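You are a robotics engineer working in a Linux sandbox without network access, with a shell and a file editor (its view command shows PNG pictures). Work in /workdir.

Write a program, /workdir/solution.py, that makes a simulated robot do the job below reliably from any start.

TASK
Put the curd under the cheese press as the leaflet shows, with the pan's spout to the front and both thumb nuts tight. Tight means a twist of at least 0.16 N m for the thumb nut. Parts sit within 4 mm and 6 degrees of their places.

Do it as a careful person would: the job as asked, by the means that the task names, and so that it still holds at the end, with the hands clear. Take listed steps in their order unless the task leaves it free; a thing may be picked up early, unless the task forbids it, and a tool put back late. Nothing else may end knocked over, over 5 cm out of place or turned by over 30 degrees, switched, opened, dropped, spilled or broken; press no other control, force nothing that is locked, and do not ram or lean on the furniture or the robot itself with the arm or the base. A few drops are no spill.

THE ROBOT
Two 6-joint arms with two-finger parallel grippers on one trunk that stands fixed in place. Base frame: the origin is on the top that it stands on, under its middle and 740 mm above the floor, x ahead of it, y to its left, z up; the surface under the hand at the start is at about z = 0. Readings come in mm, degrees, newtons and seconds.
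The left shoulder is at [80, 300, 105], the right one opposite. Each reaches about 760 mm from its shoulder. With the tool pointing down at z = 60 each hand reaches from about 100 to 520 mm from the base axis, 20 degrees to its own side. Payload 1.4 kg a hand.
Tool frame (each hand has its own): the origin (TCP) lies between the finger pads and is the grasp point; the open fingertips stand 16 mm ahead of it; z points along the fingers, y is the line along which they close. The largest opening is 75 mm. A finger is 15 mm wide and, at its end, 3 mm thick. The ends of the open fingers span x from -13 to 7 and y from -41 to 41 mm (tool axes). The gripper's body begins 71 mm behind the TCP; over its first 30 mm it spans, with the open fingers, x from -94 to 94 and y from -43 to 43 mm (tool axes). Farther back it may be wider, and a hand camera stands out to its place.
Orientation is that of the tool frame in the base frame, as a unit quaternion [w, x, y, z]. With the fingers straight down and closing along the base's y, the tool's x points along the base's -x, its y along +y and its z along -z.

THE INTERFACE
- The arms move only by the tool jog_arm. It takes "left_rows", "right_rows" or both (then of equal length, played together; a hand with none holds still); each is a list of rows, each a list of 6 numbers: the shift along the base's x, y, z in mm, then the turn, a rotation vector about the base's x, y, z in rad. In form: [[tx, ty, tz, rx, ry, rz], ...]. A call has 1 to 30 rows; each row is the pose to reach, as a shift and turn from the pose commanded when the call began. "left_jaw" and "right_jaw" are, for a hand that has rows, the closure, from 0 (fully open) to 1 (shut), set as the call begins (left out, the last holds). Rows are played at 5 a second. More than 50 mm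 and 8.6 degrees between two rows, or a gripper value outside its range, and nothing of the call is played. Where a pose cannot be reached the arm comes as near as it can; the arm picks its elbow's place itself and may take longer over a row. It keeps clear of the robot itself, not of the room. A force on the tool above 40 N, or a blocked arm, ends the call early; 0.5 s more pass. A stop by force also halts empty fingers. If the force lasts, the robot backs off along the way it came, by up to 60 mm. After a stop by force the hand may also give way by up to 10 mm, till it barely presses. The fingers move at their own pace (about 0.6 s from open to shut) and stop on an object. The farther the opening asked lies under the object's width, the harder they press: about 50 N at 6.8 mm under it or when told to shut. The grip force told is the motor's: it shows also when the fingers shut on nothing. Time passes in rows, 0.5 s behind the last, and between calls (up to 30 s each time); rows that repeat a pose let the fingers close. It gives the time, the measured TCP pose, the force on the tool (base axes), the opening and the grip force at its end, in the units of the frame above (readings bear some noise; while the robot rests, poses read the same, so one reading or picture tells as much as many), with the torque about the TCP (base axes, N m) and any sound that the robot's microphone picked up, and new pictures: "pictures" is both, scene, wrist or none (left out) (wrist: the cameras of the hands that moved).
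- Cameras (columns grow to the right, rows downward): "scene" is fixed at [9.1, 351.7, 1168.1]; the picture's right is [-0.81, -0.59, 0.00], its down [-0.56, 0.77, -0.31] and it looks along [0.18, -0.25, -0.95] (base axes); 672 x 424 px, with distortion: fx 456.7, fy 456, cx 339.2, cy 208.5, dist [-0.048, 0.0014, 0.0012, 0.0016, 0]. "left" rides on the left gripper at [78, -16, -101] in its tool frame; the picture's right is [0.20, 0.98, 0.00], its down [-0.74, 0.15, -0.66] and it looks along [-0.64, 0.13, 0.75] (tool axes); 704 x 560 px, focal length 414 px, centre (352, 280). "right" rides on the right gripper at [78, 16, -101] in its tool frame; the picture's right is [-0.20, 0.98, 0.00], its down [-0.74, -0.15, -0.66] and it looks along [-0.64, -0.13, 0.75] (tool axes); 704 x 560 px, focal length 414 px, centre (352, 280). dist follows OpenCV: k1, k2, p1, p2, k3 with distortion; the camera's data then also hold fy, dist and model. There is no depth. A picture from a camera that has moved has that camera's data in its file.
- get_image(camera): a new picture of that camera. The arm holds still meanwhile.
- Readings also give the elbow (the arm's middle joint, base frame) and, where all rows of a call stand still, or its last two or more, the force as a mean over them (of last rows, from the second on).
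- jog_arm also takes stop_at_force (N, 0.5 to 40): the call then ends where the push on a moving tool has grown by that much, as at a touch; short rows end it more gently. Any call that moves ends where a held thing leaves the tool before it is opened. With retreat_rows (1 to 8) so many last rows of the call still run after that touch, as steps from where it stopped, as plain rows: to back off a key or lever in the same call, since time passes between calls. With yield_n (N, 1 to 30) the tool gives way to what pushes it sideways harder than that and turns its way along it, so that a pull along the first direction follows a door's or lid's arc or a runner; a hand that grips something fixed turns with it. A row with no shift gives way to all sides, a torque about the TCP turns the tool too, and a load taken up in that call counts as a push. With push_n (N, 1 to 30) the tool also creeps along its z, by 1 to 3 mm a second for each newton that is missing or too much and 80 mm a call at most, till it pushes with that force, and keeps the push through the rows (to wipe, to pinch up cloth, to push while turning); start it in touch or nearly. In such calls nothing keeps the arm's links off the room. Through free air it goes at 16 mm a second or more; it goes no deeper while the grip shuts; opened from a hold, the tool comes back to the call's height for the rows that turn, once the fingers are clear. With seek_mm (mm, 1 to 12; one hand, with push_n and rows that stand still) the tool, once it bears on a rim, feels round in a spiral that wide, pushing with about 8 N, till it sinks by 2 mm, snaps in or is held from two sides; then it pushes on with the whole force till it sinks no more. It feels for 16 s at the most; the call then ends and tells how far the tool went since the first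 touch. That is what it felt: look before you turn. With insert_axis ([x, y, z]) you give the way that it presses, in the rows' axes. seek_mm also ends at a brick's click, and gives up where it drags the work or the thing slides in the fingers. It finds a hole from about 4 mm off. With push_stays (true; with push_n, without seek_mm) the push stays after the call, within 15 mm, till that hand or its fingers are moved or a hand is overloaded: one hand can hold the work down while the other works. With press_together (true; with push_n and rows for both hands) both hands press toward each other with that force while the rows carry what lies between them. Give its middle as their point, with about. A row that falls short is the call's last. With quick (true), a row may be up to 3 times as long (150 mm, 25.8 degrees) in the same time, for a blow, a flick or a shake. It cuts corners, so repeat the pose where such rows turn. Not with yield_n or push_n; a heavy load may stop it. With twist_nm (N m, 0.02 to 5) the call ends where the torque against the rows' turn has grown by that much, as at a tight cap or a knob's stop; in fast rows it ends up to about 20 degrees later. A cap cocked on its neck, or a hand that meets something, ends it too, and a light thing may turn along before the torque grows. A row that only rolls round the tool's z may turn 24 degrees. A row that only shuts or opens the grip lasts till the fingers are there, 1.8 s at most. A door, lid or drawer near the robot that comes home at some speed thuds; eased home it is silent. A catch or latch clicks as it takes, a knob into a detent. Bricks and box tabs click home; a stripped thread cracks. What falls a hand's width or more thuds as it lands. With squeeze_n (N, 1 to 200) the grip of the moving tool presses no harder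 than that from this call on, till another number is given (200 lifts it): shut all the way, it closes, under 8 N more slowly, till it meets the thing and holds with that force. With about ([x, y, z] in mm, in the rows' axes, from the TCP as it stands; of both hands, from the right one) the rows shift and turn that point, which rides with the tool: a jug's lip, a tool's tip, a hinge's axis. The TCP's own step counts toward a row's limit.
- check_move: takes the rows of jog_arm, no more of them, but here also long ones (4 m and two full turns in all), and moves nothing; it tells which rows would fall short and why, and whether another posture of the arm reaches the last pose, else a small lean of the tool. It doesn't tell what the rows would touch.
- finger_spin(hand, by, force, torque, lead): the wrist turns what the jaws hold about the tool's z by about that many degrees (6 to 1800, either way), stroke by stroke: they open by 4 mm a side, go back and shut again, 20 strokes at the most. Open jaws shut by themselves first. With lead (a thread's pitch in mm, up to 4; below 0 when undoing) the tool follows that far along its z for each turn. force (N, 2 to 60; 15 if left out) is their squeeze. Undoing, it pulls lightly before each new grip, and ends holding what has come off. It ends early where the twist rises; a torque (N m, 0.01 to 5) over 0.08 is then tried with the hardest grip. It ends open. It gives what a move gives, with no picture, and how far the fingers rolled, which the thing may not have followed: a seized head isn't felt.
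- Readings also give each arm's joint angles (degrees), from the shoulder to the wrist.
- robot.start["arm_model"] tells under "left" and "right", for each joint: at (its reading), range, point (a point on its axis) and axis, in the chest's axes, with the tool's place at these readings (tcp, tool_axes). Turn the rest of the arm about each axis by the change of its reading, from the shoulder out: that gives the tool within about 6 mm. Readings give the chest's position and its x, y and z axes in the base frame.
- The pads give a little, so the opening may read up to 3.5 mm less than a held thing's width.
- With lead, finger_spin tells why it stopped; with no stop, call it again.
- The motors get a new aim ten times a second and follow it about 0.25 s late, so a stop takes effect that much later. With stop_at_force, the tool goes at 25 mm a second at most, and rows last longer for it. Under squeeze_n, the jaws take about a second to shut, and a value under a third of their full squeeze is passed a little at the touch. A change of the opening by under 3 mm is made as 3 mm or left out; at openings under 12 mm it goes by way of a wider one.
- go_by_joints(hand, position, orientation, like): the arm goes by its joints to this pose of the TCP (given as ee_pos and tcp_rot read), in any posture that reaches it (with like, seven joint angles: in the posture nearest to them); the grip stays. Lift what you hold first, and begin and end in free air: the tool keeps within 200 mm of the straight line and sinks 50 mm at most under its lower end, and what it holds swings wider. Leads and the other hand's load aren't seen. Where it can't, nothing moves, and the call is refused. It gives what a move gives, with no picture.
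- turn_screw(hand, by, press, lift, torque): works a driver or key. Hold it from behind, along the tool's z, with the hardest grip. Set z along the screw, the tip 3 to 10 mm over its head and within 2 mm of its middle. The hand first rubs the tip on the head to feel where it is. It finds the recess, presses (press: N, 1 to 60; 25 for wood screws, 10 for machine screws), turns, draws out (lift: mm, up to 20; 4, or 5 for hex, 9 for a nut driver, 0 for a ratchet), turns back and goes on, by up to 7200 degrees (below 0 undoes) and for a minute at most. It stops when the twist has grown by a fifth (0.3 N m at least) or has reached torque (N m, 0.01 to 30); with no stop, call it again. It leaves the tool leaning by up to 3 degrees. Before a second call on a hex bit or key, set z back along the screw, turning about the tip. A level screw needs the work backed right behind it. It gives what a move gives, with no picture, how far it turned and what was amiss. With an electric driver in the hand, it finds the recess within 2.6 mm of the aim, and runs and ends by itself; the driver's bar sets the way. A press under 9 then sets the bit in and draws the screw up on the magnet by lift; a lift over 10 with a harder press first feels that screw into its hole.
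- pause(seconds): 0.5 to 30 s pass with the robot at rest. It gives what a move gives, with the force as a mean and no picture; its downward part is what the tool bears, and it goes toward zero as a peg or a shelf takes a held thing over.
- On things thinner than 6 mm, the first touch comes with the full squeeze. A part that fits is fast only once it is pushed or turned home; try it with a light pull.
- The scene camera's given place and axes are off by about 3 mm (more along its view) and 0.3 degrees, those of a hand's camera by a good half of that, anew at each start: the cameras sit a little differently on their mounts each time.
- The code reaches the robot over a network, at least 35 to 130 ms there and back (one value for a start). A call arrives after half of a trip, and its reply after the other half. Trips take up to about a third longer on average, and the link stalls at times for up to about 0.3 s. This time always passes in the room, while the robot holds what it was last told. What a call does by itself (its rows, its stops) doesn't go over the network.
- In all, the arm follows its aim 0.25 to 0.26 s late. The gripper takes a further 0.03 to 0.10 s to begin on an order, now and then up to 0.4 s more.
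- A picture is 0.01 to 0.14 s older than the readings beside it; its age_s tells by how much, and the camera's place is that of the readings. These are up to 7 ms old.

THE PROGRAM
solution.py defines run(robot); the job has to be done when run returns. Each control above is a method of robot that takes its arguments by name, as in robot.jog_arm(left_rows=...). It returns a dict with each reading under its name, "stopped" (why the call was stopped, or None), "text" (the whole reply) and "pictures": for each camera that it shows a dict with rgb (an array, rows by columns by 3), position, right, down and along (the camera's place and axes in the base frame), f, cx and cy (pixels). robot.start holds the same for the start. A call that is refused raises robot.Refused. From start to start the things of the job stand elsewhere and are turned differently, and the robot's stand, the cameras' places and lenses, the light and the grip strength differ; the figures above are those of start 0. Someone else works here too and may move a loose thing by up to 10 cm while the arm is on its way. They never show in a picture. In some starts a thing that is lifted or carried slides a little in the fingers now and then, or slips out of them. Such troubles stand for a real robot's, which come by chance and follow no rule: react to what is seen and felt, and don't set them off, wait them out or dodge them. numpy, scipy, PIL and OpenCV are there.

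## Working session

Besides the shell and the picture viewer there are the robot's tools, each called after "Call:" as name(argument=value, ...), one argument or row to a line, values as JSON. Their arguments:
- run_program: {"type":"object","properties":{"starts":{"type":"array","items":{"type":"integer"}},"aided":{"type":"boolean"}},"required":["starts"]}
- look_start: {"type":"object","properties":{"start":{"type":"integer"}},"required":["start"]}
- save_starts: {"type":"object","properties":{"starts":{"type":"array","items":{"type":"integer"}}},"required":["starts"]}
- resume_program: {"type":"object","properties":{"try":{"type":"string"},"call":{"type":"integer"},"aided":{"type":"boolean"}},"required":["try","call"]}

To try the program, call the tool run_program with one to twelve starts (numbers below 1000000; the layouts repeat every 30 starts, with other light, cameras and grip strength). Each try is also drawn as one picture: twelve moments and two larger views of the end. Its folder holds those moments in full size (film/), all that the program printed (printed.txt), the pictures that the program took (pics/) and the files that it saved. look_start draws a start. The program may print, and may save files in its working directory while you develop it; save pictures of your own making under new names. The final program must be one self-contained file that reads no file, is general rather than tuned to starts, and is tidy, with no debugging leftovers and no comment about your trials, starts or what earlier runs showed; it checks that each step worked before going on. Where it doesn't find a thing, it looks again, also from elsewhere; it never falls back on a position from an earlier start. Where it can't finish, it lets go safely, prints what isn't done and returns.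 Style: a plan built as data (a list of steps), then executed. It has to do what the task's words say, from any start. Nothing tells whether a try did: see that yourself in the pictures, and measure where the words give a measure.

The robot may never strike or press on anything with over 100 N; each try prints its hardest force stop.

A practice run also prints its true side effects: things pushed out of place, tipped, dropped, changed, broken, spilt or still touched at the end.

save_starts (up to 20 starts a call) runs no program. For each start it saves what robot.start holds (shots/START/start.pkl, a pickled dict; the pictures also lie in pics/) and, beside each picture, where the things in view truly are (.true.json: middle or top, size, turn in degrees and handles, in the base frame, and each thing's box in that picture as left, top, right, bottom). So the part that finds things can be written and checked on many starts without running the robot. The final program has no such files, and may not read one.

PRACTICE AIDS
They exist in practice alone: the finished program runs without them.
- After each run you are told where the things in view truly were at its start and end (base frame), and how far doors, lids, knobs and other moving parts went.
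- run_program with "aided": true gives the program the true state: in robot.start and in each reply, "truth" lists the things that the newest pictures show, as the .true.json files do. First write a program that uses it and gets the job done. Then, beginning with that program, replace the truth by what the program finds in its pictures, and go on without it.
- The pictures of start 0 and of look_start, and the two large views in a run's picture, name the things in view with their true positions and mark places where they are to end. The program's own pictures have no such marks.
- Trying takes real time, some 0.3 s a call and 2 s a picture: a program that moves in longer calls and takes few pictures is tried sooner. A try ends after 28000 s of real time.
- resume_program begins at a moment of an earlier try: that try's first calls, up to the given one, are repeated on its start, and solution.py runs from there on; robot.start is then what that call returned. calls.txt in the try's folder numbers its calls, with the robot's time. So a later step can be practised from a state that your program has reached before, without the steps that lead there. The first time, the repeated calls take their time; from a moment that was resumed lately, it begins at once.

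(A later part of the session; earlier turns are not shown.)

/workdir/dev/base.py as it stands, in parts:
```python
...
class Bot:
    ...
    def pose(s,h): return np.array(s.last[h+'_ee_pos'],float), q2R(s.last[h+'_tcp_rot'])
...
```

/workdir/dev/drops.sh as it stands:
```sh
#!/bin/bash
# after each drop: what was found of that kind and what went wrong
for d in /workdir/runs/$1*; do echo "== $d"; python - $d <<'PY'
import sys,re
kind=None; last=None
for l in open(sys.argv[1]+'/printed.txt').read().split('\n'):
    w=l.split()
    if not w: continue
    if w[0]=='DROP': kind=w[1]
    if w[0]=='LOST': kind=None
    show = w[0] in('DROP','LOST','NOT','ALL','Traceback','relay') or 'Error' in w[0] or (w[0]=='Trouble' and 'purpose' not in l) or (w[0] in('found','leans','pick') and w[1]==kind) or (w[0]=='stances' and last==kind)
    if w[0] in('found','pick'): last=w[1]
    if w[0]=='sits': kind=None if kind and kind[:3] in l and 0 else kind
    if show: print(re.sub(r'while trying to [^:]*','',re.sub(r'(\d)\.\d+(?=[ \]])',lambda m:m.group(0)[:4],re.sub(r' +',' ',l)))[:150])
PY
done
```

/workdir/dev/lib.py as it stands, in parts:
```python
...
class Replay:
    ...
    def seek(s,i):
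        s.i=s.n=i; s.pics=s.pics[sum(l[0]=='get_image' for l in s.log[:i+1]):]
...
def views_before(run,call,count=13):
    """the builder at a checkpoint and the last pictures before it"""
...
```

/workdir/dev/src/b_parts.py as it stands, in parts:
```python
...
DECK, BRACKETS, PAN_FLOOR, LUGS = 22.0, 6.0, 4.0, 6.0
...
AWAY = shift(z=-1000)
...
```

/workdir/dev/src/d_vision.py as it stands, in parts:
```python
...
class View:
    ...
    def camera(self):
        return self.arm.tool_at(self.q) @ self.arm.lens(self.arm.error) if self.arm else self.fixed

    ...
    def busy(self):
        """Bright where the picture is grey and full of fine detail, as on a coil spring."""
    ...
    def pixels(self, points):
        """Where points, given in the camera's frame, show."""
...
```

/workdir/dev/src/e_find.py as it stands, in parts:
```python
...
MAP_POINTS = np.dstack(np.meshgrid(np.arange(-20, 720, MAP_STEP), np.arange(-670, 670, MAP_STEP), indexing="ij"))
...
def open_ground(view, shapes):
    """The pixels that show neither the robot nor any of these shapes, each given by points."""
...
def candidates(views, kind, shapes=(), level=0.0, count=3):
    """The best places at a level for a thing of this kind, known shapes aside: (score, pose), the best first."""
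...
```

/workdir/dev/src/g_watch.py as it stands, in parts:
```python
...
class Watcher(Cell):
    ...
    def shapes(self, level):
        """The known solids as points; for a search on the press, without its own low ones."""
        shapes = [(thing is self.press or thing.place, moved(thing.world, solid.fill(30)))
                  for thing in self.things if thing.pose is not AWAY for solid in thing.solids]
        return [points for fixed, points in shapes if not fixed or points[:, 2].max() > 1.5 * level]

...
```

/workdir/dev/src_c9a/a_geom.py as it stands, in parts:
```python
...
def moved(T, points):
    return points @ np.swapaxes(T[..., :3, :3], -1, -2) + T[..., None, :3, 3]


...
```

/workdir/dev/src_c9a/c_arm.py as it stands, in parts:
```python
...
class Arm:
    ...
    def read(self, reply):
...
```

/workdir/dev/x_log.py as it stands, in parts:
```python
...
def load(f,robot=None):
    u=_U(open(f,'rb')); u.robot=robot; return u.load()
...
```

```bash
cd /workdir/dev; cat src/i_build.py; cat x_log.py x_run.py lib.py
```

```text
# ---------------------------------------------------------------- putting the press together

# Where a part belongs on the press, how far above that its guide begins, and how far it may drop.
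Place = namedtuple("Place", "kind y z entry drop", defaults=[0.0])
# Parts that go into a close guide go in edge first: how far out that edge is, where it may lie,
# by how much the part is tipped (both in degrees) and how far inside the guide the edge comes down.
Lead = namedtuple("Lead", "radius headings tip inset")
LEADS = {
    "pan": Lead(86, (48, 132, 228, 312), 4, 4.5),
    "mould": Lead(45, range(0, 360, 60), 4, 3),
    "follower": Lead(41, range(0, 360, 60), 6, 2.5),
}
GUIDES = {"mould": "pan", "follower": "mould"}
# A hand's own camera tells poorly how far off the spring in its fingers is.
SPRING_DEPTH_DOUBT = 4.5
PLACED, SEAT_MM, SEAT_LEAN = spread(1.5, 1.2), 3.0, 2.2 * DEG
PITCH, STROKE_STEP, NUT_OPENING = 1.25, 7 * DEG, 42
STOP_TWIST, AIM_TWIST, LEAST_TWIST = 0.3, 0.36, 0.27


def height(part, place):
    """About how far the high side of a part's foot is above a place."""
    relative = inv(place) @ part.world
    return relative[2, 3] + 0.5 * lean_of(relative) * part.size


class Builder(Carrier):
    """Puts the parts in their places and tightens the nuts."""

    def seat_of(self, place):
        return self.press.pose @ shift(0, place.y, place.z)

    def watch(self, helper, arm, part, poses, tools):
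        """Bring the helping hand's camera to look at a part across the other camera's line of sight."""
        course = arm.joints_for(np.array(tools))
        keep_out = np.concatenate(arm.balls(course[arm.room(course) > 0], GRIPS[part.kind].opening), 1).reshape(-1, 4)
        sight = unit(poses[:3, 3] - (tools[0] @ arm.mount)[:3, 3])
        posture = self.viewpoint(helper, part, moved(poses, part.body), keep_out, sight)
        if posture is None:
            return [arm]
        self.travel(helper, posture, jaw=0)
        return [arm, helper]

    def present(self, arm, seat, mouth):
        """Carry the load to the mouth of its guide. Returns the arms whose cameras see it there."""
        part = arm.load
        above = mouth @ shift(z=HOVER) @ inv(part.pose)
        self.travel(arm, arm.joints_for(above))
        self.check_hold(arm)
        arm.way_out = mouth @ shift(z=HOVER) @ inv(part.pose)
        swings = turn(2, np.array([-50, -25, 0, 25, 50]) * DEG * (part.kind == "nut"))
        tools = [arm.way_out, *(seat @ swings @ inv(part.pose)), seat @ inv(part.pose) @ shift(z=-BACK_OFF)]
        return self.watch(self.other(arm), arm, part, mouth @ shift(z=4), tools)

    def align(self, eyes, place):
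        """Hold the load at a place in free air and measure it against the press."""
        arm, part, doubt = eyes[0], eyes[0].load, IN_HAND
        if part.kind == "spring" and len(eyes) > 1:
            depth = np.r_[SPRING_DEPTH_DOUBT * unit((inv(part.pose) @ arm.mount)[:3, 3]), 0, 0, 0]
            doubt = doubt + np.outer(depth, depth)
        for _ in range(3):
            self.settle(arm, place @ inv(part.pose), 1.5, 3)
            was = part.world
            views = [self.look(eye) for eye in eyes]
            shares = self.measure_at_press(views, part, doubt)
            print("   align", {t.kind[:3]: round(float(s), 2) for t, s in shares.items()}, untwist(inv(was) @ part.world) / U, [untwist(v.arm.fix)[:3] for v in views])  #dbg
            debug(self, views, "align")  #dbg
            if shares[part] < 0.75 * GRIPS[part.kind].share:
                self.check_hold(arm)
            elif norm((part.world - was)[:2, 3]) < 0.8:
                break

    def wiggle(self, arm, place, radius):
        """Circle the load about a place, ever wider, and come back."""
        t = np.arange(1, MAX_ROWS - 1)
        size = np.minimum(0.3 + t / 24, (t[-1] - t) / 3).clip(0, 1)
        rock = 0 if arm.load.kind in ROUND else 1.5 * DEG
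        offsets = np.c_[radius * np.cos(t * 1.05), radius * np.sin(t * 1.05), 0 * t, rock * np.sin(t * 0.67)]
        tools = place @ upright(offsets * size[:, None]) @ inv(arm.load.pose)
        self.play(arm, self.aims(arm, arm.joints_for(tools)))

    def tip_in(self, arm, mouth, attempt):
        """Dip the load's low edge into its guide, slide it against the guide's side and level it."""
        part, lead = arm.load, LEADS[arm.load.kind]
        axes = upright(np.r_[mouth[:3, 3], state_of(self.press.pose)[3]])
        edges = axes @ turn(2, np.array(lead.headings) * DEG) @ shift(lead.radius)
        hand = mouth @ inv(part.pose)
        edge = edges[np.argsort(norm(edges[:, :2, 3] - hand[:2, 3], axis=1))[attempt % len(edges)]]

        def at(out, up, tip, yaw=0):
            return edge @ shift(out, 0, up) @ turn(1, tip * DEG) @ turn(2, yaw * DEG) @ inv(edge) @ mouth

        rocking = [] if part.kind in ROUND else [at(7, -9, -0.5, yaw) for yaw in (2, -2, 1.5, -1)]
        self.settle(arm, at(-lead.inset, 4, lead.tip) @ inv(part.pose), 1.0, 3)
        self.steer(arm, [at(-lead.inset, -7, lead.tip)], 0.1)
        tell(arm, "dipped", mouth)  #dbg
        self.steer(arm, [at(7, -7, lead.tip)], 0.08)
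        tell(arm, "slid", mouth)  #dbg
        self.steer(arm, [at(7, -9, -0.5), *rocking, at(0, -10, 0)], 0.1)
        tell(arm, "level", mouth)  #dbg

    def slip_on(self, arm, mouth, attempt):
        """Set the load on the tip of its rod and circle till it drops."""
        self.settle(arm, mouth @ shift(z=3) @ inv(arm.load.pose), 0.7)
        tell(arm, "over", mouth)  #dbg
        self.steer(arm, [mouth @ shift(z=-8)], 0.1)
        tell(arm, "down", mouth)  #dbg
        if height(arm.load, mouth) > -3.5:
            self.wiggle(arm, mouth @ shift(z=-8), 4 + attempt)
            tell(arm, "wiggled", mouth)  #dbg

    def enter(self, eyes, mouth):
        arm, part = eyes[0], eyes[0].load
        for attempt in range(4):
            self.align(eyes, mouth @ shift(z=8))
            checkpoint(self, "aligned")  #dbg
            (self.tip_in if part.kind in LEADS else self.slip_on)(arm, mouth, attempt)
            if height(part, mouth) < -3 and norm((part.world - mouth)[:2, 3]) < 6:
                return
        raise Trouble(f"the {part.kind} did not go in")

    def sink(self, arm, seat):
        """Lead the load down its guide, working it free where it sticks, and centre it on its seat."""
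        part, radius = arm.load, 4
        for _ in range(16):
            before = height(part, seat)
            if before < 3.5 or radius > 16:
                break
            self.steer(arm, [seat @ shift(z=max(before - 16, -6))], 0.15)
            tell(arm, "down", seat)  #dbg
            if height(part, seat) > max(before - 9, 3.5):
                self.wiggle(arm, seat @ shift(z=height(part, seat) - 9), radius)
                tell(arm, "wiggled", seat)  #dbg
            radius = radius + 4 if height(part, seat) > before - 3 else 4
        if height(part, seat) > 3.5:
            raise Trouble(f"the {part.kind} is stuck above its seat")
        if part.kind in LEADS:
            off = (inv(seat) @ part.world)[:2, 3]
            self.steer(arm, [seat @ shift(*(-3 * off).clip(-6, 6), -3), seat @ shift(z=-4)], 0.1)
            tell(arm, "centred", seat)  #dbg
        elif part.kind == "spring":
            self.check_threaded(arm, seat)

    def check_threaded(self, arm, seat):
        """Push the load to all sides: the rod has to hold it."""
        reached = []
        for push in ((8, 0), (-8, 0), (0, 8), (0, -8), (0, 0)):
            self.steer(arm, [seat @ shift(*push)], 0.15)
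            reached.append((inv(seat) @ arm.load.world)[:2, 3])
        print("      play", np.ptp(reached, axis=0))  #dbg
        if np.ptp(reached, axis=0).max() > 6.5:
            raise Trouble(f"the {arm.load.kind} has missed its rod")

    def sits(self, eyes, part, place, expected, doubt=PLACED):
        """Look whether a part is in its place; if so, it is taken as mounted."""
        part.pose = expected
        views = [self.look(eye) for eye in eyes]
        shares = self.measure_at_press(views, part, doubt)
        off = inv(self.seat_of(place)) @ part.pose
        debug(self, views, "end")  #dbg
        print("   sits", {t.kind[:3]: round(float(s), 2) for t, s in shares.items()}, untwist(off) / U)  #dbg
        rise = place.entry if part.kind == "nut" else 0
        lean = SEAT_LEAN * (3 if part.kind in SMALL else 1)
        seen = shares[part] > GRIPS[part.kind].share
        if seen and norm(off[:2, 3]) < SEAT_MM and -SEAT_MM < off[2, 3] < SEAT_MM + rise and lean_of(off) < lean:
            part.place = place
        return seen

    def inspect(self, part, place, expected):
        """After a mishap, look for a part at its place from both sides. Returns whether it shows there."""
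        part.pose, eyes = expected, []
        for arm in self.arms:
            posture = self.viewpoint(arm, part, moved(expected, part.body))
            if posture is not None:
                self.travel(arm, posture, jaw=0)
                eyes.append(arm)
        seen = bool(eyes) and self.sits(eyes, part, place, expected, spread(4, 3))
        if not seen:
            part.pose = AWAY
        self.free_hands()
        return seen

    def mount(self, place):
        """Put a part in its place; a nut is only started on its thread."""
        for part in self.things:
            if part.kind == place.kind and not part.place and part.pose is AWAY:
                self.inspect(part, place, self.seat_of(place) @ shift(z=place.entry / 2 * (part.kind == "nut")))
            if part.place == place:
                return
        seat, entry = self.seat_of(place) @ shift(z=place.drop), place.entry - place.drop
        arm = self.fetch(place.kind, seat, entry)
        part, (seat, ease) = arm.load, self.best_turn(arm, seat, entry)
        if ease < LEAST_EASE:
            raise Trouble(f"the {part.kind} has shifted too far in the fingers")
        mouth = seat @ shift(z=entry)
        for guide in self.things:
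            if guide.kind == GUIDES.get(part.kind):
                mouth[:2, 3] = guide.pose[:2, 3]
        eyes = self.present(arm, seat, mouth)
        if part.kind == "nut":
            self.release(arm, self.start_thread(eyes, mouth))
        else:
            self.enter(eyes, mouth)
            self.sink(arm, seat)
            self.release(arm)
        fallen = 0 if part.kind == "nut" else place.drop and part.pose[2, 3] - self.seat_of(place)[2, 3]
        self.sits(eyes, part, place, shift(z=-fallen) @ part.pose)
        if not part.place:
            self.free_hands()
            self.inspect(part, place, self.seat_of(place) @ turn(2, state_of(part.pose)[3]))
        if not part.place:
            raise Trouble(f"the {part.kind} does not sit in its place")
        self.free_hands()

    def swing(self, arm, nut, axis, grasp):
        """The longest run of turns about a rod's axis, counted down, at which the arm can hold its nut."""
        yaws = np.arange(np.pi, -np.pi, -3 * DEG)
        joints = arm.joints_for(axis @ turn(2, yaws) @ grasp)
        fine = arm.room(joints) > 3 * DEG
        if fine.any():
            fine[fine] = self.clearance(arm, joints[fine], NUT_OPENING, [nut], tips=30) > 12
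        start = np.argmin(fine)
        yaws, fine = np.unwrap(np.roll(yaws, -start)), np.roll(fine, -start)
        run = max((piece[1:] for piece in np.split(yaws, np.flatnonzero(~fine))), key=len)
        return np.linspace(run[0], run[-1], int((run[0] - run[-1]) / STROKE_STEP) + 2) if len(run) > 9 else []

    def start_thread(self, eyes, mouth):
        """Slip the nut onto its rod and turn it till a pull shows that the thread holds. Returns a way out."""
        arm, nut = eyes[0], eyes[0].load
        yaws = self.swing(arm, nut, mouth @ shift(z=6), inv(nut.pose))
        if not len(yaws):
            raise Trouble("there is no room to turn the nut")
        self.steer(arm, mouth @ shift(z=12) @ turn(2, np.linspace(0, wrap(yaws[0]), 8)), 0.6)
        arm.way_out = mouth @ shift(z=10) @ turn(2, yaws[0]) @ inv(nut.pose)
        for attempt in range(3):
            self.enter(eyes, mouth @ turn(2, yaws[0]))
            self.steer(arm, mouth @ shift(z=-13 - 3 * attempt) @ turn(2, yaws), 0.6)
            tell(arm, "turned", mouth)  #dbg
            pressed = nut.world[2, 3]
            self.steer(arm, [mouth @ shift(z=3) @ turn(2, yaws[-1])], 0.2)
            tell(arm, "pulled", mouth)  #dbg
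            if nut.world[2, 3] < pressed + 5:
                caught = mouth @ shift(z=pressed - mouth[2, 3])
                self.steer(arm, [caught @ turn(2, yaws[-1])], 0.2)
                return caught @ turn(2, yaws.mean()) @ inv(nut.pose) @ shift(z=-BACK_OFF)
            self.steer(arm, mouth @ shift(z=8) @ turn(2, yaws[::-1]), 0.6)
        raise Trouble("the nut's thread did not catch")

    def tighten(self, place):
        """Screw a nut down, stroke by stroke, and twist it tight."""
        nut = next(part for part in self.things if part.place == place)
        axis = self.seat_of(place)
        axis[2, 3] = nut.pose[2, 3]
        ways = [(arm, grasp, self.swing(arm, nut, axis, grasp))
                for arm in self.arms for grasp in GRIPS["nut"].grasps[-5:]]
        arm, grasp, yaws = max(ways, key=lambda way: len(way[2]) - 12 * way[1][2, 2])
        print("   strokes", arm.hand, round(np.arccos(-grasp[2, 2]) / DEG), yaws[[0, -1]] / DEG)  #dbg
        if not len(yaws):
            raise Trouble("there is no room to turn the nut")
        middle = len(yaws) // 2
        way_in = axis @ turn(2, yaws[middle]) @ grasp @ shift(z=-BACK_OFF)
        self.travel(arm, arm.joints_for(way_in), jaw=NUT_OPENING)
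        self.sits([arm], nut, place, nut.pose, spread((0.5, 0.5, 1.5), 0.5))
        axis[2, 3], arm.way_out = nut.pose[2, 3], way_in
        self.settle(arm, axis @ turn(2, yaws[middle]) @ grasp, 1.2, 2)
        arm.trim, back = np.zeros(6), middle
        for _ in range(int(2 * np.pi * (place.entry + 4) / PITCH / (yaws[0] - yaws[-1]))):
            aims = self.aims(arm, arm.joints_for(axis @ turn(2, yaws) @ grasp))
            self.play(arm, aims[[back, *range(back, -1, -1), 0]], jaw=NUT_OPENING)
            stopped = self.play(arm, aims[[0, 0, *range(len(aims))]], jaw=0, twist_nm=STOP_TWIST)
            back = norm(step_between(arm.aim, aims)[:, 3:], axis=1).argmin()
            print("      stroke", back, arm.opening, arm.force, arm.torque, stopped)  #dbg
            if abs(arm.opening - GRIPS["nut"].width) > 4:
                raise Trouble("the fingers have lost the nut")
            axis = axis @ shift(z=PITCH * (yaws[back] - yaws[0]) / (2 * np.pi))
            if stopped:
                self.play(arm, aims[[back, *range(back, -1, -1), 0]], jaw=NUT_OPENING)
                twist_nm, back = self.twist_home(arm, axis, grasp, yaws), 6
                if twist_nm > LEAST_TWIST:
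                    break
        else:
            raise Trouble("the nut does not come tight")
        self.back_out(arm)
        self.sits([arm], nut, place, axis, spread((0.5, 0.5, 1.5), 0.5))
        if nut.pose[2, 3] > self.seat_of(place)[2, 3] + SEAT_MM:
            raise Trouble("the nut is stuck above its spring")
        self.free_hands()

    def twist_home(self, arm, axis, grasp, yaws):
        """Turn the nut in small steps till it bears the twist aimed at. Returns the most that it bore."""
        self.jaw(arm, 0)
        twists = []
        for yaw in np.linspace(yaws[0], yaws[6], 15)[1:]:
            self.play(arm, self.aims(arm, arm.joints_for(axis @ turn(2, np.full(3, yaw)) @ grasp)))
            twists.append(arm.torque[2])
            if twists[-1] > AIM_TWIST:
                break
        print("      twists", np.array(twists))  #dbg
        return max(twists)


# ---------------------------------------------------------------- the plan

BAR_FOOT = DECK + PAN_FLOOR + CURD_TOP + BOSS_TOP
BAR_TOP = BAR_FOOT + BAR_HEIGHT
NUT_FOOT = BAR_TOP + SPRING_HEIGHT
PAN = Place("pan", 0, DECK, BRACKETS)
MOULD = Place("mould", 0, DECK + PAN_FLOOR, LUGS)
FOLLOWER = Place("follower", 0, MOULD.z + CURD_TOP, MOULD_RIM - CURD_TOP)
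BAR = Place("bar", 0, BAR_FOOT, ROD_TOP - BAR_FOOT)
LEFT_SPRING, RIGHT_SPRING = (Place("spring", s * ROD_Y, BAR_TOP, ROD_TOP - BAR_TOP, 10) for s in SIGNS)
LEFT_NUT, RIGHT_NUT = (Place("nut", s * ROD_Y, NUT_FOOT, ROD_TOP - NUT_FOOT, 9) for s in SIGNS)

Step = namedtuple("Step", "text action arguments")
PLAN = [
    Step("find the press and its parts", Builder.survey, ()),
    Step("set the pan on the base, its spout to the front", Builder.mount, (PAN,)),
    Step("stand the mould with the curd in the pan", Builder.mount, (MOULD,)),
    Step("lay the follower on the curd", Builder.mount, (FOLLOWER,)),
    Step("slide the cross bar down the rods", Builder.mount, (BAR,)),
    Step("put the right spring on", Builder.mount, (RIGHT_SPRING,)),
    Step("put the left spring on", Builder.mount, (LEFT_SPRING,)),
    Step("start the right thumb nut", Builder.mount, (RIGHT_NUT,)),
    Step("start the left thumb nut", Builder.mount, (LEFT_NUT,)),
    Step("tighten the right thumb nut", Builder.tighten, (RIGHT_NUT,)),
    Step("tighten the left thumb nut", Builder.tighten, (LEFT_NUT,)),
    Step("make sure that the right thumb nut is still tight", Builder.tighten, (RIGHT_NUT,)),
]
ATTEMPTS = 8


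def carry_out(builder, step):
    """Do one step; after a mishap, free the hands, look around and try again. Returns whether it was done."""
    for attempt in range(ATTEMPTS):
        try:
            if attempt:
                builder.free_hands()
                builder.rescan()
            checkpoint(builder, f"step{PLAN.index(step)}")  #dbg
            print("STEP", step.text, attempt, builder.robot.t, builder.robot.n, round(time.process_time()))  #dbg
            step.action(builder, *step.arguments)
            return True
        except MISHAPS as trouble:
            print(f"Trouble while trying to {step.text}: {trouble}.")
    return False


def run(robot):
    builder = Builder(robot)
    for number, step in enumerate(PLAN):
        if not carry_out(builder, step):
            builder.stand_down()
            print("Not done: " + "; ".join(left.text for left in PLAN[number:]) + ".")
            return
    print("The curd is under the press and both thumb nuts are tight.")

import pickle, time, os, sys
np.set_printoptions(precision=2,suppress=True,linewidth=200)
U=np.array([1,1,1,DEG,DEG,DEG])
class Logged:
    def __init__(s,robot):
        s._r=robot; s.start=robot.start; s.Refused=robot.Refused; s.log=[('start',{},robot.start)]; s.n=0; s.t=0
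    def __getattr__(s,name):
        def f(**k):
            o=getattr(s._r,name)(**k); s.n+=1; s.t=round(o.get('time',s.t))
            s.log.append((name,k,{a:b for a,b in o.items() if a!='pictures'})); return o
        return f
    def save(s): pickle.dump(s.log,open('log.pkl','wb'))
def draw(v,things,z=2,col=(0,0,255),occ=None):
    im=cv2.resize(v.rgb[...,::-1],None,fx=z,fy=z,interpolation=cv2.INTER_CUBIC)
    for t in things:
        for u in v.edges_of(t,things if occ is None else occ)[1]:
            cv2.circle(im,tuple(np.round(((u+.5)*z-.5)*8).astype(int)),7,col,-1,cv2.LINE_AA,3)
    return im
class _P(pickle.Pickler):
    def persistent_id(s,o):
        if isinstance(o,Logged): return ('robot',)
        if isinstance(o,type) and globals().get(o.__name__) is o and o.__module__==__name__: return ('class',o.__name__)
        if o is AWAY: return ('away',)
        for k,v in SOLIDS.items():
            if o is v: return ('solids',k)
class _U(pickle.Unpickler):
    def persistent_load(s,i): return s.robot if i[0]=='robot' else AWAY if i[0]=='away' else globals()[i[1]] if i[0]=='class' else SOLIDS[i[1]]
def dump(o,f):
    with open(f,'wb') as h: _P(h).dump(o)
def load(f,robot=None):
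    u=_U(open(f,'rb')); u.robot=robot; return u.load()
def checkpoint(w,name):
    w.calls=w.robot.n; dump(w,f'ck{w.robot.n:04d}_{name}.pkl')
def debug(c,views,name=''):
    n=c.robot.n
    cv2.imwrite(f'dbg{n:04d}{name}.jpg',np.hstack([draw(v,c.things)[:880][::-1,::-1] for v in views]))
    slim=[]
    for v in views:
        u=View.__new__(View); u.__dict__={k:x for k,x in v.__dict__.items() if k not in('colours','level','busy')}; u.responses={}; slim.append(u)
    dump((c,slim),f'views{n:04d}{name}.pkl')
def slim(c,views):
    if not isinstance(c.robot,Logged): return
    out=[]
    for v in views:
        u=View.__new__(View); u.__dict__={k:x for k,x in v.__dict__.items() if k not in('colours','level','busy')}; out.append(u)
    dump((c,out),f'sweep{c.robot.n:04d}.pkl')
def begin(robot,cls):
    robot=Logged(robot)
    if RESUME:
        w=load(RESUME,robot); robot.n=w.calls
        return w
    return cls(robot)
def tell(arm,name,place): print("     ",name,untwist(inv(place)@arm.load.world)/U,arm.force)

def run(robot):
    w=begin(robot,Builder); first=int(RESUME.split('step')[-1][:-4]) if RESUME else 0
    try:
        for step in PLAN[first:]:
            if not carry_out(w,step):
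                w.stand_down(); print('NOT DONE',step.text); return
        print('ALL DONE',w.robot.t,w.robot.n,round(time.process_time()))
    finally:
        w.robot.save(); print(' '*2600)
import glob, pickle, json, sys, time
for _f in sorted(glob.glob('/workdir/dev/src/*.py')): exec(compile(open(_f).read(),_f,'exec'))
np.set_printoptions(precision=2,suppress=True,linewidth=200)
def draw(v,things,im=None,z=2,col=(0,0,255),occ=None):
    if im is None: im=cv2.resize(v.rgb[...,::-1],None,fx=z,fy=z,interpolation=cv2.INTER_CUBIC)
    for t in things:
        for u in v.edges_of(t,things if occ is None else occ)[1]:
            cv2.circle(im,tuple(np.round(((u+.5)*z-.5)*8).astype(int)),7,col,-1,cv2.LINE_AA,3)
    return im
def true_pose(t):
    k=t['name'].split()[-1]; x,y,_=t['centre']; a=t['yaw']*DEG; z=t['foot_top_z'][0]
    if k=='pan': return k,upright([x,y,z,a+np.pi/2])@shift(13)
    if k in('bar','leaflet'): return k,upright([x,y,z,a+np.pi/2])
    return k,upright([x,y,z,0])
def truth(s):
    out={}
    for c in ('scene','left','right'):
        for t in json.load(open(f'/workdir/shots/{s%30}/pics/000_{c}.true.json'))['things']: out[t['name'],tuple(t['centre'])]=Thing(*true_pose(t))
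    return list(out.values())
def start_view(s):
    d=pickle.load(open(f'/workdir/shots/{s}/start.pkl','rb')); arms=[Arm(h) for h in SIDES]
    for a in arms: a.read(d)
    return View(d['pictures']['scene'],None,np.vstack([a.cover() for a in arms]))
class Fake:
    def __init__(s,log): s.start=log[0][2]
    def get_image(s,camera): return s.reply
def replay(path):
    """cell, views of a logged run"""
    log=pickle.load(open(path+'/log.pkl','rb')); f=Fake(log); c=Cell(f); views=[]
    for name,k,o in log[1:]:
        if name=='get_image':
            f.reply=o; views.append(c.look({a.hand:a for a in c.arms}.get(k['camera'])))
        else:
            for a in c.arms: a.read(o)
    return c,views
def grid(ims,cols,out,scale=1):
    ims=[cv2.resize(i,None,fx=scale,fy=scale,interpolation=cv2.INTER_AREA) for i in ims]
    H=max(i.shape[0] for i in ims); W=max(i.shape[1] for i in ims); M=np.zeros(((len(ims)+cols-1)//cols*H,cols*W,3),np.uint8)
    for k,i in enumerate(ims): M[k//cols*H:k//cols*H+i.shape[0],k%cols*W:k%cols*W+i.shape[1]]=i
    cv2.imwrite('/workdir/dev/'+out,M)
import os
def calibrated(s,run='010'):
    c,views=replay(f'/workdir/runs/{run}_start{s}'); f=f'/tmp/cal_{run}_{s}.pkl'
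    if not os.path.exists(f):
        press=Thing('press',candidates(views,[],'press')[0][1]); cal=Calibration(c.arms,press)
        slab=SOLIDS['press'][0].fill(20); todo=views[1:]
        while todo:
            fr=[v.sees(moved(press.pose,slab),[]).mean() for v in todo]; i=int(np.argmax(fr)); v=todo.pop(i)
            if max(fr)<0.3: break
            cal.sight(v,[press])
        pickle.dump((press.pose,[a.error for a in c.arms]),open(f,'wb'))
    P,E=pickle.load(open(f,'rb'))
    for a,e in zip(c.arms,E): a.error=e
    return c,views,Thing('press',P)
_d=draw; exec(open('/workdir/dev/x_log.py').read()); draw=_d
def ld(pat,k=-1): return load(sorted(glob.glob('/workdir/runs/'+pat))[k])

from PIL import Image
class Replay:
    """a robot that answers from a logged run"""
    class Refused(Exception): pass
    class End(Exception): pass
    def __init__(s,run,skip=0):
        s.dir=sorted(glob.glob('/workdir/runs/'+run))[-1]; s.log=pickle.load(open(s.dir+'/log.pkl','rb')); s.start=s.log[0][2]; s.i=0
        s.pics=[p for p in sorted(glob.glob(s.dir+'/pics/*.png'),key=lambda p:int(os.path.basename(p).split('_')[0])) if not os.path.basename(p).startswith('000_')]
        s.n=0; s.t=0
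    def seek(s,i):
        s.i=s.n=i; s.pics=s.pics[sum(l[0]=='get_image' for l in s.log[:i+1]):]
    def __getattr__(s,name):
        def f(**k):
            s.i+=1; s.n+=1
            if s.i>=len(s.log) or s.log[s.i][0]!=name: raise s.End((s.i,name))
            o=dict(s.log[s.i][2])
            if name=='get_image':
                p=s.pics.pop(0); o['pictures']={k['camera']:{a:np.array(b) if isinstance(b,list) else b for a,b in json.load(open(p[:-4]+'.json')).items()}|{'rgb':np.array(Image.open(p))}}
            return o
        return f
def views_before(run,call,count=13):
    """the builder at a checkpoint and the last pictures before it"""
    w=ld(f'{run}/ck{call:04d}*'); r=Replay(run); w.robot=r; V=[]
    idx=[i for i,l in enumerate(r.log[:call+1]) if l[0]=='get_image'][-count:]; pics=list(r.pics)
    for i in idx:
        r.pics=list(pics); r.seek(i-1); o=[l for l in r.log[:i] if l[0] in('jog_arm','start')][-1][2]
        for a in w.arms: a.read(o)
        V.append(w.look({a.hand:a for a in w.arms}.get(r.log[i][1]['camera'])))
    return w,V
Saboteur=Builder
```

```bash
cd /workdir/dev; cp -r src src_c10; ls /workdir/runs | tr '\n' ' '; echo; for d in /workdir/runs/*; do n=$(ls $d | grep -c '^sweep'); [ $n -gt 0 ] && echo $d $n; done; df -h /workdir | tail -1; ./drops.sh 042_start64 | tail -30 | cut -c1-140; ./drops.sh 042_start66 | tail -12| cut -c1-140
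```

```text
010_start0 010_start1 010_start2 010_start3 010_start4 010_start5 010_start6 010_start7 010_start8 010_start9 033_start39 033_start40 033_start43 033_start44 033_start45 033_start46 033_start47 033_start48 033_start49 033_start50 033_start51 033_start52 035_start39 035_start40 035_start43 035_start44 035_start46 035_start48 036_start43 036_start49 036_start53 036_start54 036_start55 036_start56 037_start54 038_start57 038_start58 038_start59 038_start60 038_start61 038_start62 039_start13 040_start1023 040_start1024 040_start1025 040_start1026 040_start1031 040_start1032 041_start1023 042_start63 042_start64 042_start65 042_start66 
/workdir/runs/041_start1023 1
/workdir/runs/042_start63 6
/workdir/runs/042_start64 10
/workdir/runs/042_start65 5
/workdir/runs/042_start66 13
/dev/vda        252G   19G   63G  23% /
 stances 0.62 [0.63] [386.59 -95.65 1.01 -0. ] 0
 stances 0.62 [0.63 0.62 0.62 0.62 0.62 0.62] [386.81 -95.55 2.3 0. ] 2
 pick follower left 0.95 tilt 20 [-1.71 2.96 48.4 ] [386.59 -95.63 1.17 -0. ] 0
DROP bar on nut [132.78 509.53 29.06 1.3 ] rel [-111.74 434.02] 328
 found bar 0 0.77 0.81 [139.41 521.43 0.07 1.39] 0
 pick bar left 0.14 tilt 25 [-0. 40.23 20.06] [139.41 521.43 0.07 1.39] 0
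 stances 0.4 [0.66] [157.54 517.44 4. 1.4 ] 1
 stances 0.66 [0.76 0.76 0.64 0.61 0.6 0.59] [130.71 521.36 24.78 1.4 ] 11
 pick bar left 0.36 tilt 25 [-0. 4.23 20.06] [130.71 521.36 24.78 1.4 ] 11
Trouble : the bar is not where it was.
 pick bar left 0.36 tilt 25 [-0. -4.23 20.06] [118.47 518.8 29.2 1.4 ] 12
 stances 0.57 [0.62] [143.96 515.99 23.48 1.4 ] 1
 stances 0.57 [1. 1. 1. 0.72 0.59 0.52] [137.1 517.05 12.35 1.39] 13
 relay 0.05 0.48 [276.09 336.91 0. -2.13]
 pick bar left 0.52 tilt 10 [ 0. -48.26 20.85] [137.1 517.05 12.35 1.39] 13
 pick bar left 0.48 tilt 30 [-0. -5. 19.66] [275.82 335.56 0. -2.14] 0
DROP spring on press [312.27 141.06 100.29 1.04] rel [67.4 65.39] 485
 found spring 0 0.61 0.94 [352.31 46.28 -0. 0. ] 0
 found spring 0 0.4 0.78 [374.91 137.73 7.9 2.93] 90
 pick spring left 0.7 tilt 25 [ 0. 4.23 26.06] [352.31 46.28 -0. 0. ] 0
Trouble : there is no way to grip the spring.
 found spring 0 0.42 0.73 [374.11 138.45 8.04 2.93] 90
 stances 0.76 [0.69 0.58 0.57 0.52 0.5 0.38] [375.69 137.8 8.02 2.92] 90
Trouble : there is no way to grip the spring.
 found spring 0 0.43 0.76 [373.45 138.38 8.04 2.93] 90
Trouble : there is no way to grip the spring.
 found spring 0 0.41 0.74 [374.34 138.53 8. 2.93] 90
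 stances 0.71 [0.62 0.61 0.55 0.55 0.46 0.41] [375.42 138.12 7.99 2.92] 90
Trouble : there is no way to grip the spring.
NOT DONE put the left spring on
 stances 0.0 [0. 0. 0. 0. 0. 0.] [ 94.62 -76.91 0. 0. ] 0
 found spring 22.0 0.16 0.03 [315.77 382.46 22. 0. ] 0
 stances 0.03 [0.04 0.04 0.03 0.02 0.01 0.01] [313.24 368.63 30. 1.26] 90
 stances 0.03 [0.04 0.04 0.03 0.03 0.02 0.02] [313.66 368.5 33.96 1.26] 90
 found spring 22.0 0.07 0.0 [150. 214. 22. 0.] 0
 stances 0.0 [0. 0. 0. 0. 0. 0.] [152.62 215.09 22. 0. ] 0
 stances 0.0 [0. 0. 0. 0. 0. 0.] [152.62 215.09 26. 0. ] 0
 found spring 22.0 0.06 0.0 [88. 48. 22. 0.] 0
 stances 0.0 [0. 0. 0. 0. 0. 0.] [87.95 22.1 24.8 -0.02] 0
 stances 0.0 [0. 0. 0. 0. 0. 0.] [92.18 24.8 35.25 0.02] 0
Trouble : the spring was not found.
NOT DONE put the left spring on
```

```bash
cd /workdir/dev; cat > t86.py <<'EOF'
from lib import *
def busy_map(V,sh,h):
    pts=np.dstack([MAP_POINTS,np.full(MAP_POINTS.shape[:2],h)]); tot=np.zeros(pts.shape[:2]+(2,),np.float32)
    for v in V:
        loc=moved(inv(v.camera),pts).astype(np.float32); px=v.pixels(loc).astype(np.float32)
        seen=cv2.remap(open_ground(v,sh),px,None,cv2.INTER_NEAREST)*(loc[...,2]>20)
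        d=norm(loc,axis=2); w=seen*(400/d).clip(0,1)**2*(abs(v.camera[2,3]-h)/d)**3
        b=cv2.remap(v.busy[...,0]/v.level*2,px,None,cv2.INTER_LINEAR); tot+=np.dstack([w,w*b])
    return tot[...,1]/(tot[...,0]+.003)
def peaks(m,n=4):
    g=np.dstack(np.mgrid[-20:21,-20:21])*2.; r=norm(g,axis=2); f=(r<9).astype(np.float32); ring=((r>16)&(r<32)).astype(np.float32)
    s=cv2.filter2D(m,-1,f/f.sum())-cv2.filter2D(m,-1,ring/ring.sum()); out=[]
    for _ in range(n):
        at=np.unravel_index(s.argmax(),s.shape); out.append((round(float(s[at]),2),*MAP_POINTS[at].astype(int).tolist())); s[norm(MAP_POINTS-MAP_POINTS[at],axis=2)<25]=-1
    return out
for f in sorted(glob.glob('/workdir/runs/04*/sweep*'))[::2]:
    w,V=load(f); w.robot=None
    for t in w.things:
        if t.pose is AWAY and t.kind!='spring': w.seek(t,V,0)
    print(f[-30:],[t.kind for t in w.things if t.pose is AWAY])
    for level in (0,DECK):
        sh=w.shapes(level)
        print('  ',level,'old',[(round(float(s),2),*p[:2,3].astype(int).tolist()) for s,p in candidates(V,'spring',sh,level,4)])
        print('  ',level,'new',peaks(busy_map(V,sh,15+level)))
EOF
time python t86.py 2>&1 | grep -v -e '^   found' -e 'stances' -e '^   leans'
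```

```text
ns/041_start1023/sweep0042.pkl ['spring', 'spring']
   0 old [(0.65, 134, -30), (0.51, 406, -4), (0.16, 710, -656), (0.14, 70, 2)]
   0 new [(0.84, 134, -30), (0.82, 402, -4), (0.22, 64, 2), (0.13, 410, 304)]
   22.0 old [(0.55, 136, -28), (0.33, 400, -4), (0.1, 298, 470), (0.08, 168, 466)]
   22.0 new [(0.65, 136, -30), (0.48, 398, -4), (0.2, 68, 0), (0.17, 400, 298)]
runs/042_start63/sweep0087.pkl ['nut', 'spring', 'spring']
   0 old [(0.68, 136, -30), (0.51, 406, -6), (0.2, 70, 2), (0.19, 710, -658)]
   0 new [(0.84, 134, -30), (0.81, 404, -4), (0.29, 66, 0), (0.28, 428, 438)]
   22.0 old [(0.57, 136, -30), (0.34, 400, -6), (0.15, 72, 2), (0.09, 492, -328)]
   22.0 new [(0.64, 136, -30), (0.5, 398, -6), (0.27, 372, 398), (0.26, 418, 438)]
runs/042_start63/sweep0264.pkl ['spring', 'spring']
   0 old [(0.66, 128, -36), (0.52, 404, -6), (0.2, 710, -658), (0.19, 70, 2)]
   0 new [(0.83, 128, -36), (0.81, 404, -6), (0.26, 64, 2), (0.2, 240, -132)]
   22.0 old [(0.56, 130, -36), (0.35, 400, -4), (0.15, 72, 2), (0.07, 710, -640)]
   22.0 new [(0.66, 128, -36), (0.55, 398, -4), (0.23, 68, 0), (0.19, 256, 58)]
runs/042_start63/sweep0336.pkl ['spring', 'spring']
   0 old [(0.67, 128, -36), (0.54, 406, -4), (0.2, 70, 2), (0.19, 704, -658)]
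   0 new [(0.84, 128, -36), (0.83, 404, -4), (0.3, 64, 2), (0.14, 240, -134)]
   22.0 old [(0.57, 130, -36), (0.35, 400, -4), (0.17, 72, 2), (0.09, 710, -638)]
   22.0 new [(0.64, 130, -36), (0.55, 398, -4), (0.25, 68, 0), (0.19, 296, 32)]
runs/042_start64/sweep0086.pkl ['spring', 'spring']
   0 old [(0.66, 392, -88), (0.29, -12, 388), (0.2, 710, -654), (0.14, 714, 264)]
   0 new [(0.8, 392, -88), (0.4, -4, 386), (0.14, 328, 184), (0.12, 332, 126)]
   22.0 old [(0.56, 388, -88), (0.3, -12, 384), (0.15, 698, 660), (0.1, 272, 486)]
   22.0 new [(0.57, 388, -88), (0.39, -6, 380), (0.16, 314, 134), (0.16, 322, 190)]
runs/042_start64/sweep0275.pkl ['spring', 'spring']
   0 old [(0.62, 354, 46), (0.56, 444, -138), (0.3, -10, 388), (0.2, 710, -654)]
   0 new [(0.85, 352, 46), (0.81, 442, -136), (0.44, -4, 384), (0.12, 328, 182)]
   22.0 old [(0.47, 350, 48), (0.44, 438, -138), (0.3, -12, 382), (0.16, 700, 660)]
   22.0 new [(0.58, 436, -138), (0.58, 348, 48), (0.42, -4, 380), (0.28, 424, -116)]
runs/042_start64/sweep0399.pkl ['spring', 'spring']
   0 old [(0.62, 442, -136), (0.61, 354, 46), (0.3, -8, 388), (0.18, 710, -654)]
   0 new [(0.83, 352, 46), (0.68, 444, -136), (0.32, -2, 386), (0.11, 328, 182)]
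   22.0 old [(0.53, 436, -138), (0.47, 350, 48), (0.3, -10, 384), (0.15, 700, 660)]
   22.0 new [(0.58, 348, 50), (0.57, 438, -138), (0.31, -4, 380), (0.21, 422, -118)]
runs/042_start64/sweep0648.pkl ['spring']
   0 old [(0.42, 362, 140), (0.31, -12, 386), (0.21, 710, -654), (0.14, 714, -410)]
   0 new [(0.76, 358, 142), (0.53, -4, 384), (0.1, 328, 182), (0.09, 150, 480)]
   22.0 old [(0.32, -12, 382), (0.28, 358, 154), (0.15, 700, 660), (0.1, 272, 486)]
   22.0 new [(0.51, -6, 380), (0.51, 356, 152), (0.21, 346, 122), (0.2, 286, 102)]
runs/042_start64/sweep0828.pkl ['spring']
   0 old [(0.41, 364, 140), (0.3, -10, 388), (0.17, 710, -654), (0.13, 712, 416)]
   0 new [(0.72, 360, 142), (0.52, -4, 384), (0.11, 274, 490), (0.11, 328, 182)]
   22.0 old [(0.31, -10, 382), (0.28, 360, 154), (0.15, 700, 658), (0.12, 268, 484)]
   22.0 new [(0.5, -4, 380), (0.49, 356, 152), (0.2, 346, 120), (0.16, 174, 88)]
runs/042_start65/sweep0090.pkl ['pan', 'spring', 'spring']
   0 old [(0.7, 204, -372), (0.49, 258, -272), (0.12, 710, 614), (0.08, 424, -100)]
   0 new [(0.89, 202, -372), (0.73, 258, -270), (0.53, 382, -16), (0.35, 426, -40)]
   22.0 old [(0.58, 204, -376), (0.17, 260, -278), (0.14, 326, 270), (0.1, 442, -280)]
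   22.0 new [(0.69, 204, -374), (0.66, 370, -24), (0.53, 258, -270), (0.48, 330, -94)]
runs/042_start65/sweep0220.pkl ['spring', 'spring']
   0 old [(0.72, 204, -372), (0.5, 258, -272), (0.13, 710, 614), (0.05, 624, 156)]
   0 new [(0.88, 202, -372), (0.84, 258, -270), (0.13, 378, -202), (0.12, 456, -274)]
   22.0 old [(0.61, 204, -374), (0.18, 260, -278), (0.12, 440, -280), (0.11, 332, -144)]
   22.0 new [(0.71, 204, -374), (0.63, 258, -270), (0.21, 294, -72), (0.19, 366, -80)]
runs/042_start66/sweep0041.pkl ['spring', 'spring']
   0 old [(0.73, 174, -58), (0.7, 318, -326), (0.06, 264, -246), (0.05, 710, 208)]
   0 new [(0.86, 172, -58), (0.8, 318, -326), (0.16, 260, -246), (0.1, 416, 286)]
   22.0 old [(0.64, 316, -328), (0.6, 172, -58), (0.16, 262, -246), (0.12, 302, 368)]
   22.0 new [(0.68, 314, -328), (0.66, 172, -60), (0.14, 360, 36), (0.14, 258, -246)]
runs/042_start66/sweep0175.pkl ['spring', 'spring']
   0 old [(0.73, 174, -58), (0.04, 710, 208), (0.02, -12, -522), (0.01, 70, 2)]
   0 new [(0.85, 172, -58), (0.18, 260, -246), (0.13, 282, -258), (0.11, 254, -286)]
   22.0 old [(0.61, 172, -56), (0.24, 294, 24), (0.15, 332, -42), (0.11, 294, -64)]
   22.0 new [(0.67, 172, -56), (0.22, 264, -248), (0.14, 292, -66), (0.13, 364, 36)]
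runs/042_start66/sweep0371.pkl ['spring', 'spring']
   0 old [(0.72, 174, -58), (0.72, 330, -338), (0.04, 704, 210), (0.02, 70, 2)]
   0 new [(0.84, 172, -58), (0.82, 330, -336), (0.1, 242, -154), (0.09, 298, 114)]
   22.0 old [(0.7, 326, -338), (0.62, 172, -58), (0.03, 448, 416), (0.02, 164, 248)]
   22.0 new [(0.73, 326, -338), (0.67, 172, -58), (0.16, 224, -30), (0.14, 364, -66)]
runs/042_start66/sweep0587.pkl ['spring']
   0 old [(0.07, 314, 380), (0.02, 86, 42), (0.01, 92, -80), (0.0, -12, -532)]
   0 new [(0.2, 380, -116), (0.13, 100, -426), (0.1, 310, 380), (0.07, 376, 78)]
   22.0 old [(0.18, 316, 382), (0.09, 88, 46), (0.05, 308, 406), (0.05, 146, 212)]
   22.0 new [(0.74, 362, -122), (0.17, 296, 30), (0.16, 284, -72), (0.13, 106, -394)]
runs/042_start66/sweep0661.pkl ['spring']
   0 old [(0.06, 314, 380), (0.04, 382, -116), (0.01, 92, -78), (0.01, 86, 42)]
   0 new [(0.2, 378, -118), (0.11, 310, 380), (0.08, 540, 14), (0.07, 100, -442)]
   22.0 old [(0.18, 316, 382), (0.07, 88, 48), (0.06, 454, -660), (0.06, 296, 412)]
   22.0 new [(0.7, 362, -122), (0.2, 296, 30), (0.19, 292, -72), (0.1, 364, 28)]
runs/042_start66/sweep0739.pkl ['spring']
   0 old [(0.03, 312, 374), (0.02, 382, -116), (0.0, 92, -76), (0.0, 86, 42)]
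   0 new [(0.21, 378, -118), (0.1, 310, 378), (0.07, 540, 14), (0.07, 572, -222)]
   22.0 old [(0.17, 316, 380), (0.07, 88, 48), (0.06, 308, 404), (0.05, 148, 210)]
   22.0 new [(0.67, 362, -122), (0.17, 290, -72), (0.13, 294, 30), (0.12, 334, 8)]
runs/042_start66/sweep0811.pkl ['spring']
   0 old [(0.05, 314, 380), (0.04, 382, -116), (0.01, 92, -78), (0.0, -8, -530)]
   0 new [(0.22, 378, -116), (0.21, 100, -432), (0.1, 310, 382), (0.07, 540, 16)]
   22.0 old [(0.16, 316, 384), (0.08, 150, 214), (0.06, 88, 48), (0.06, 306, 408)]
   22.0 new [(0.72, 362, -122), (0.21, 106, -398), (0.19, 294, 30), (0.19, 294, -72)]
real	7m37.593s
user	7m30.495s
sys	0m3.335s
```

```bash
cd /workdir/dev; cat > t87.py <<'EOF'
from lib import *
exec(open('t86.py').read().split('for f in sorted')[0])
seen=set()
for d in sorted(glob.glob('/workdir/runs/03*'))[int(sys.argv[1])::2]:
    ck=glob.glob(d+'/ck*_step1.pkl')
    if not ck or not os.path.exists(d+'/log.pkl'): continue
    run=os.path.basename(d); call=int(os.path.basename(sorted(ck)[0])[2:6])
    try: w,V=views_before(run,call,17)
    except Exception as e: print(run,'fail',repr(e)[:80]); continue
    true=[t.pose[:2,3].astype(int).tolist() for t in w.things if t.kind=='spring']
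    for t in w.things:
        if t.kind=='spring': t.pose=AWAY
    sh=w.shapes(0)
    print(run,true,len(V))
    print('    old',[(round(float(s),2),*p[:2,3].astype(int).tolist()) for s,p in candidates(V,'spring',sh,0,3)])
    print('    new',peaks(busy_map(V,sh,15),3),flush=True)
EOF
export OMP_NUM_THREADS=1; (python t87.py 0 > /tmp/a.txt 2>&1 & python t87.py 1 > /tmp/b.txt 2>&1; wait); cat /tmp/a.txt /tmp/b.txt
```

```text
033_start43 fail AttributeError("'Builder' object has no attribute 'pictures'")
033_start45 fail AttributeError("'Builder' object has no attribute 'pictures'")
033_start47 fail AttributeError("'Builder' object has no attribute 'pictures'")
033_start49 fail AttributeError("'Builder' object has no attribute 'pictures'")
033_start51 fail AttributeError("'Builder' object has no attribute 'pictures'")
035_start39 fail AttributeError("'Builder' object has no attribute 'pictures'")
035_start43 fail AttributeError("'Builder' object has no attribute 'pictures'")
035_start46 fail AttributeError("'Builder' object has no attribute 'pictures'")
036_start43 fail AttributeError("'Builder' object has no attribute 'pictures'")
036_start53 fail AttributeError("'Builder' object has no attribute 'pictures'")
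036_start55 fail AttributeError("'Builder' object has no attribute 'pictures'")
038_start58 fail AttributeError("'Builder' object has no attribute 'pictures'")
038_start60 fail AttributeError("'Builder' object has no attribute 'pictures'")
038_start62 fail AttributeError("'Builder' object has no attribute 'pictures'")
033_start50 fail AttributeError("'Builder' object has no attribute 'pictures'")
033_start52 fail AttributeError("'Builder' object has no attribute 'pictures'")
035_start40 fail AttributeError("'Builder' object has no attribute 'pictures'")
035_start44 fail AttributeError("'Builder' object has no attribute 'pictures'")
035_start48 fail AttributeError("'Builder' object has no attribute 'pictures'")
036_start49 fail AttributeError("'Builder' object has no attribute 'pictures'")
036_start54 fail AttributeError("'Builder' object has no attribute 'pictures'")
036_start56 fail AttributeError("'Builder' object has no attribute 'pictures'")
038_start57 fail AttributeError("'Builder' object has no attribute 'pictures'")
038_start59 fail AttributeError("'Builder' object has no attribute 'pictures'")
038_start61 fail AttributeError("'Builder' object has no attribute 'pictures'")
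```

```bash
cd /workdir/dev; sed -i "s/r=Replay(run); w.robot=r; V=\[\]/r=Replay(run); w.robot=r; V=[]; w.pictures={}/" lib.py; export OMP_NUM_THREADS=1; (python t87.py 0 > /tmp/a.txt 2>&1 & python t87.py 1 > /tmp/b.txt 2>&1; wait); cat /tmp/a.txt /tmp/b.txt
```

```text
033_start43 [[118, -47], [94, -410]] 17
    old [(0.69, 120, -46), (0.5, 100, -414), (0.24, 712, 660)]
    new [(0.84, 118, -46), (0.84, 96, -410), (0.29, 694, 72)]
033_start45 [[215, -320], [393, -372]] 17
    old [(0.68, 216, -322), (0.64, 394, -372), (0.1, 70, -2)]
    new [(0.9, 394, -372), (0.88, 216, -322), (0.28, 132, 642)]
033_start47 [[296, -130], [401, 36]] 17
    old [(0.64, 298, -132), (0.49, 404, 36), (0.18, 70, -2)]
    new [(0.83, 298, -132), (0.82, 402, 36), (0.27, 64, -4)]
033_start49 [[258, -510], [420, -143]] 17
    old [(0.7, 258, -510), (0.6, 422, -144), (0.09, 70, 2)]
    new [(0.84, 420, -144), (0.76, 258, -510), (0.14, 364, 130)]
033_start51 [[263, -292], [373, -95]] 17
    old [(0.63, 264, -294), (0.59, 374, -94), (0.21, 176, 444)]
    new [(0.86, 264, -292), (0.84, 374, -94), (0.26, 174, 448)]
035_start39 [[368, -267], [202, -364]] 17
    old [(0.64, 368, -266), (0.6, 204, -366), (0.27, 28, 458)]
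    new [(0.82, 204, -364), (0.8, 368, -266), (0.26, 266, 92)]
035_start43 [[119, -46], [95, -410]] 17
    old [(0.68, 120, -46), (0.5, 102, -414), (0.26, 710, 660)]
    new [(0.84, 96, -412), (0.82, 118, -46), (0.25, 696, 76)]
035_start46 [[213, -381], [164, -155]] 17
    old [(0.73, 214, -382), (0.65, 166, -156), (0.24, 42, 590)]
    new [(0.89, 214, -382), (0.86, 164, -156), (0.28, 304, 182)]
036_start43 [[118, -46], [96, -410]] 17
    old [(0.68, 120, -46), (0.53, 102, -414), (0.26, 712, 660)]
    new [(0.85, 96, -410), (0.82, 118, -46), (0.24, 694, 72)]
036_start53 [[320, -462], [462, -214]] 17
    old [(0.73, 322, -464), (0.58, 466, -216), (0.37, -14, -338)]
    new [(0.82, 322, -464), (0.74, 464, -214), (0.27, 354, 230)]
036_start55 [[204, -287], [193, 84]] 17
    old [(0.66, 204, -288), (0.57, 192, 84), (0.4, -8, 436)]
    new [(0.87, 204, -288), (0.86, 194, 84), (0.26, 64, -4)]
038_start58 [[219, -448], [416, -283]] 17
    old [(0.66, 220, -448), (0.64, 416, -284), (0.16, 70, 2)]
    new [(0.84, 416, -282), (0.63, 220, -448), (0.18, 64, 2)]
038_start60 [[264, -212], [156, -105]] 17
    old [(0.67, 264, -212), (0.66, 158, -106), (0.12, 70, 0)]
    new [(0.85, 158, -106), (0.8, 264, -212), (0.18, 64, -2)]
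038_start62 [[370, -306], [342, -237]] 17
    old [(0.71, 372, -306), (0.68, 344, -238), (0.13, 70, 0)]
    new [(0.83, 344, -238), (0.83, 372, -306), (0.16, 64, -2)]
033_start50 [[299, -250], [371, -215]] 17
    old [(0.64, 300, -250), (0.63, 372, -216), (0.19, 70, 0)]
    new [(0.82, 300, -250), (0.81, 372, -216), (0.24, 64, 0)]
033_start52 [[404, -283], [43, -147]] 17
    old [(0.66, 406, -284), (0.66, 44, -148), (0.01, 280, -370)]
    new [(0.83, 42, -148), (0.74, 406, -282), (0.17, 392, 232)]
035_start40 [[397, -420], [140, -236]] 17
    old [(0.6, 400, -420), (0.58, 142, -236), (0.21, 710, 622)]
    new [(0.84, 140, -236), (0.8, 400, -420), (0.19, 64, 10)]
035_start44 [[412, -205], [391, -370]] 17
    old [(0.62, 412, -206), (0.62, 392, -370), (0.2, 68, 4)]
    new [(0.84, 392, -370), (0.83, 412, -206), (0.3, 64, 0)]
035_start48 [[136, -183], [255, -339]] 17
    old [(0.68, 138, -184), (0.64, 256, -340), (0.16, 70, 0)]
    new [(0.9, 136, -184), (0.76, 256, -338), (0.19, 64, -2)]
036_start49 [[257, -509], [420, -143]] 17
    old [(0.69, 258, -510), (0.61, 422, -144), (0.08, 70, 2)]
    new [(0.83, 420, -144), (0.81, 258, -510), (0.13, 348, 92)]
036_start54 [[421, -353], [468, -227]] 17
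    old [(0.65, 420, -354), (0.63, 470, -228), (0.24, -12, 268)]
    new [(0.83, 422, -354), (0.8, 468, -228), (0.18, 64, -2)]
036_start56 [[213, -304], [447, 91]] 17
    old [(0.68, 216, -306), (0.57, 448, 92), (0.21, -12, 228)]
    new [(0.86, 214, -304), (0.8, 448, 92), (0.29, -20, 232)]
038_start57 [[285, -412], [261, -352]] 17
    old [(0.71, 286, -414), (0.71, 262, -354), (0.06, 710, 132)]
    new [(0.85, 286, -412), (0.85, 262, -352), (0.15, 270, -252)]
038_start59 [[327, -233], [446, -116]] 17
    old [(0.66, 328, -234), (0.56, 446, -116), (0.13, 70, 2)]
    new [(0.82, 328, -234), (0.81, 446, -116), (0.2, 64, 4)]
038_start61 [[475, -425], [143, -240]] 17
    old [(0.64, 476, -426), (0.53, 144, -240), (0.14, 208, 376)]
    new [(0.89, 144, -242), (0.81, 476, -426), (0.2, 348, 276)]
```

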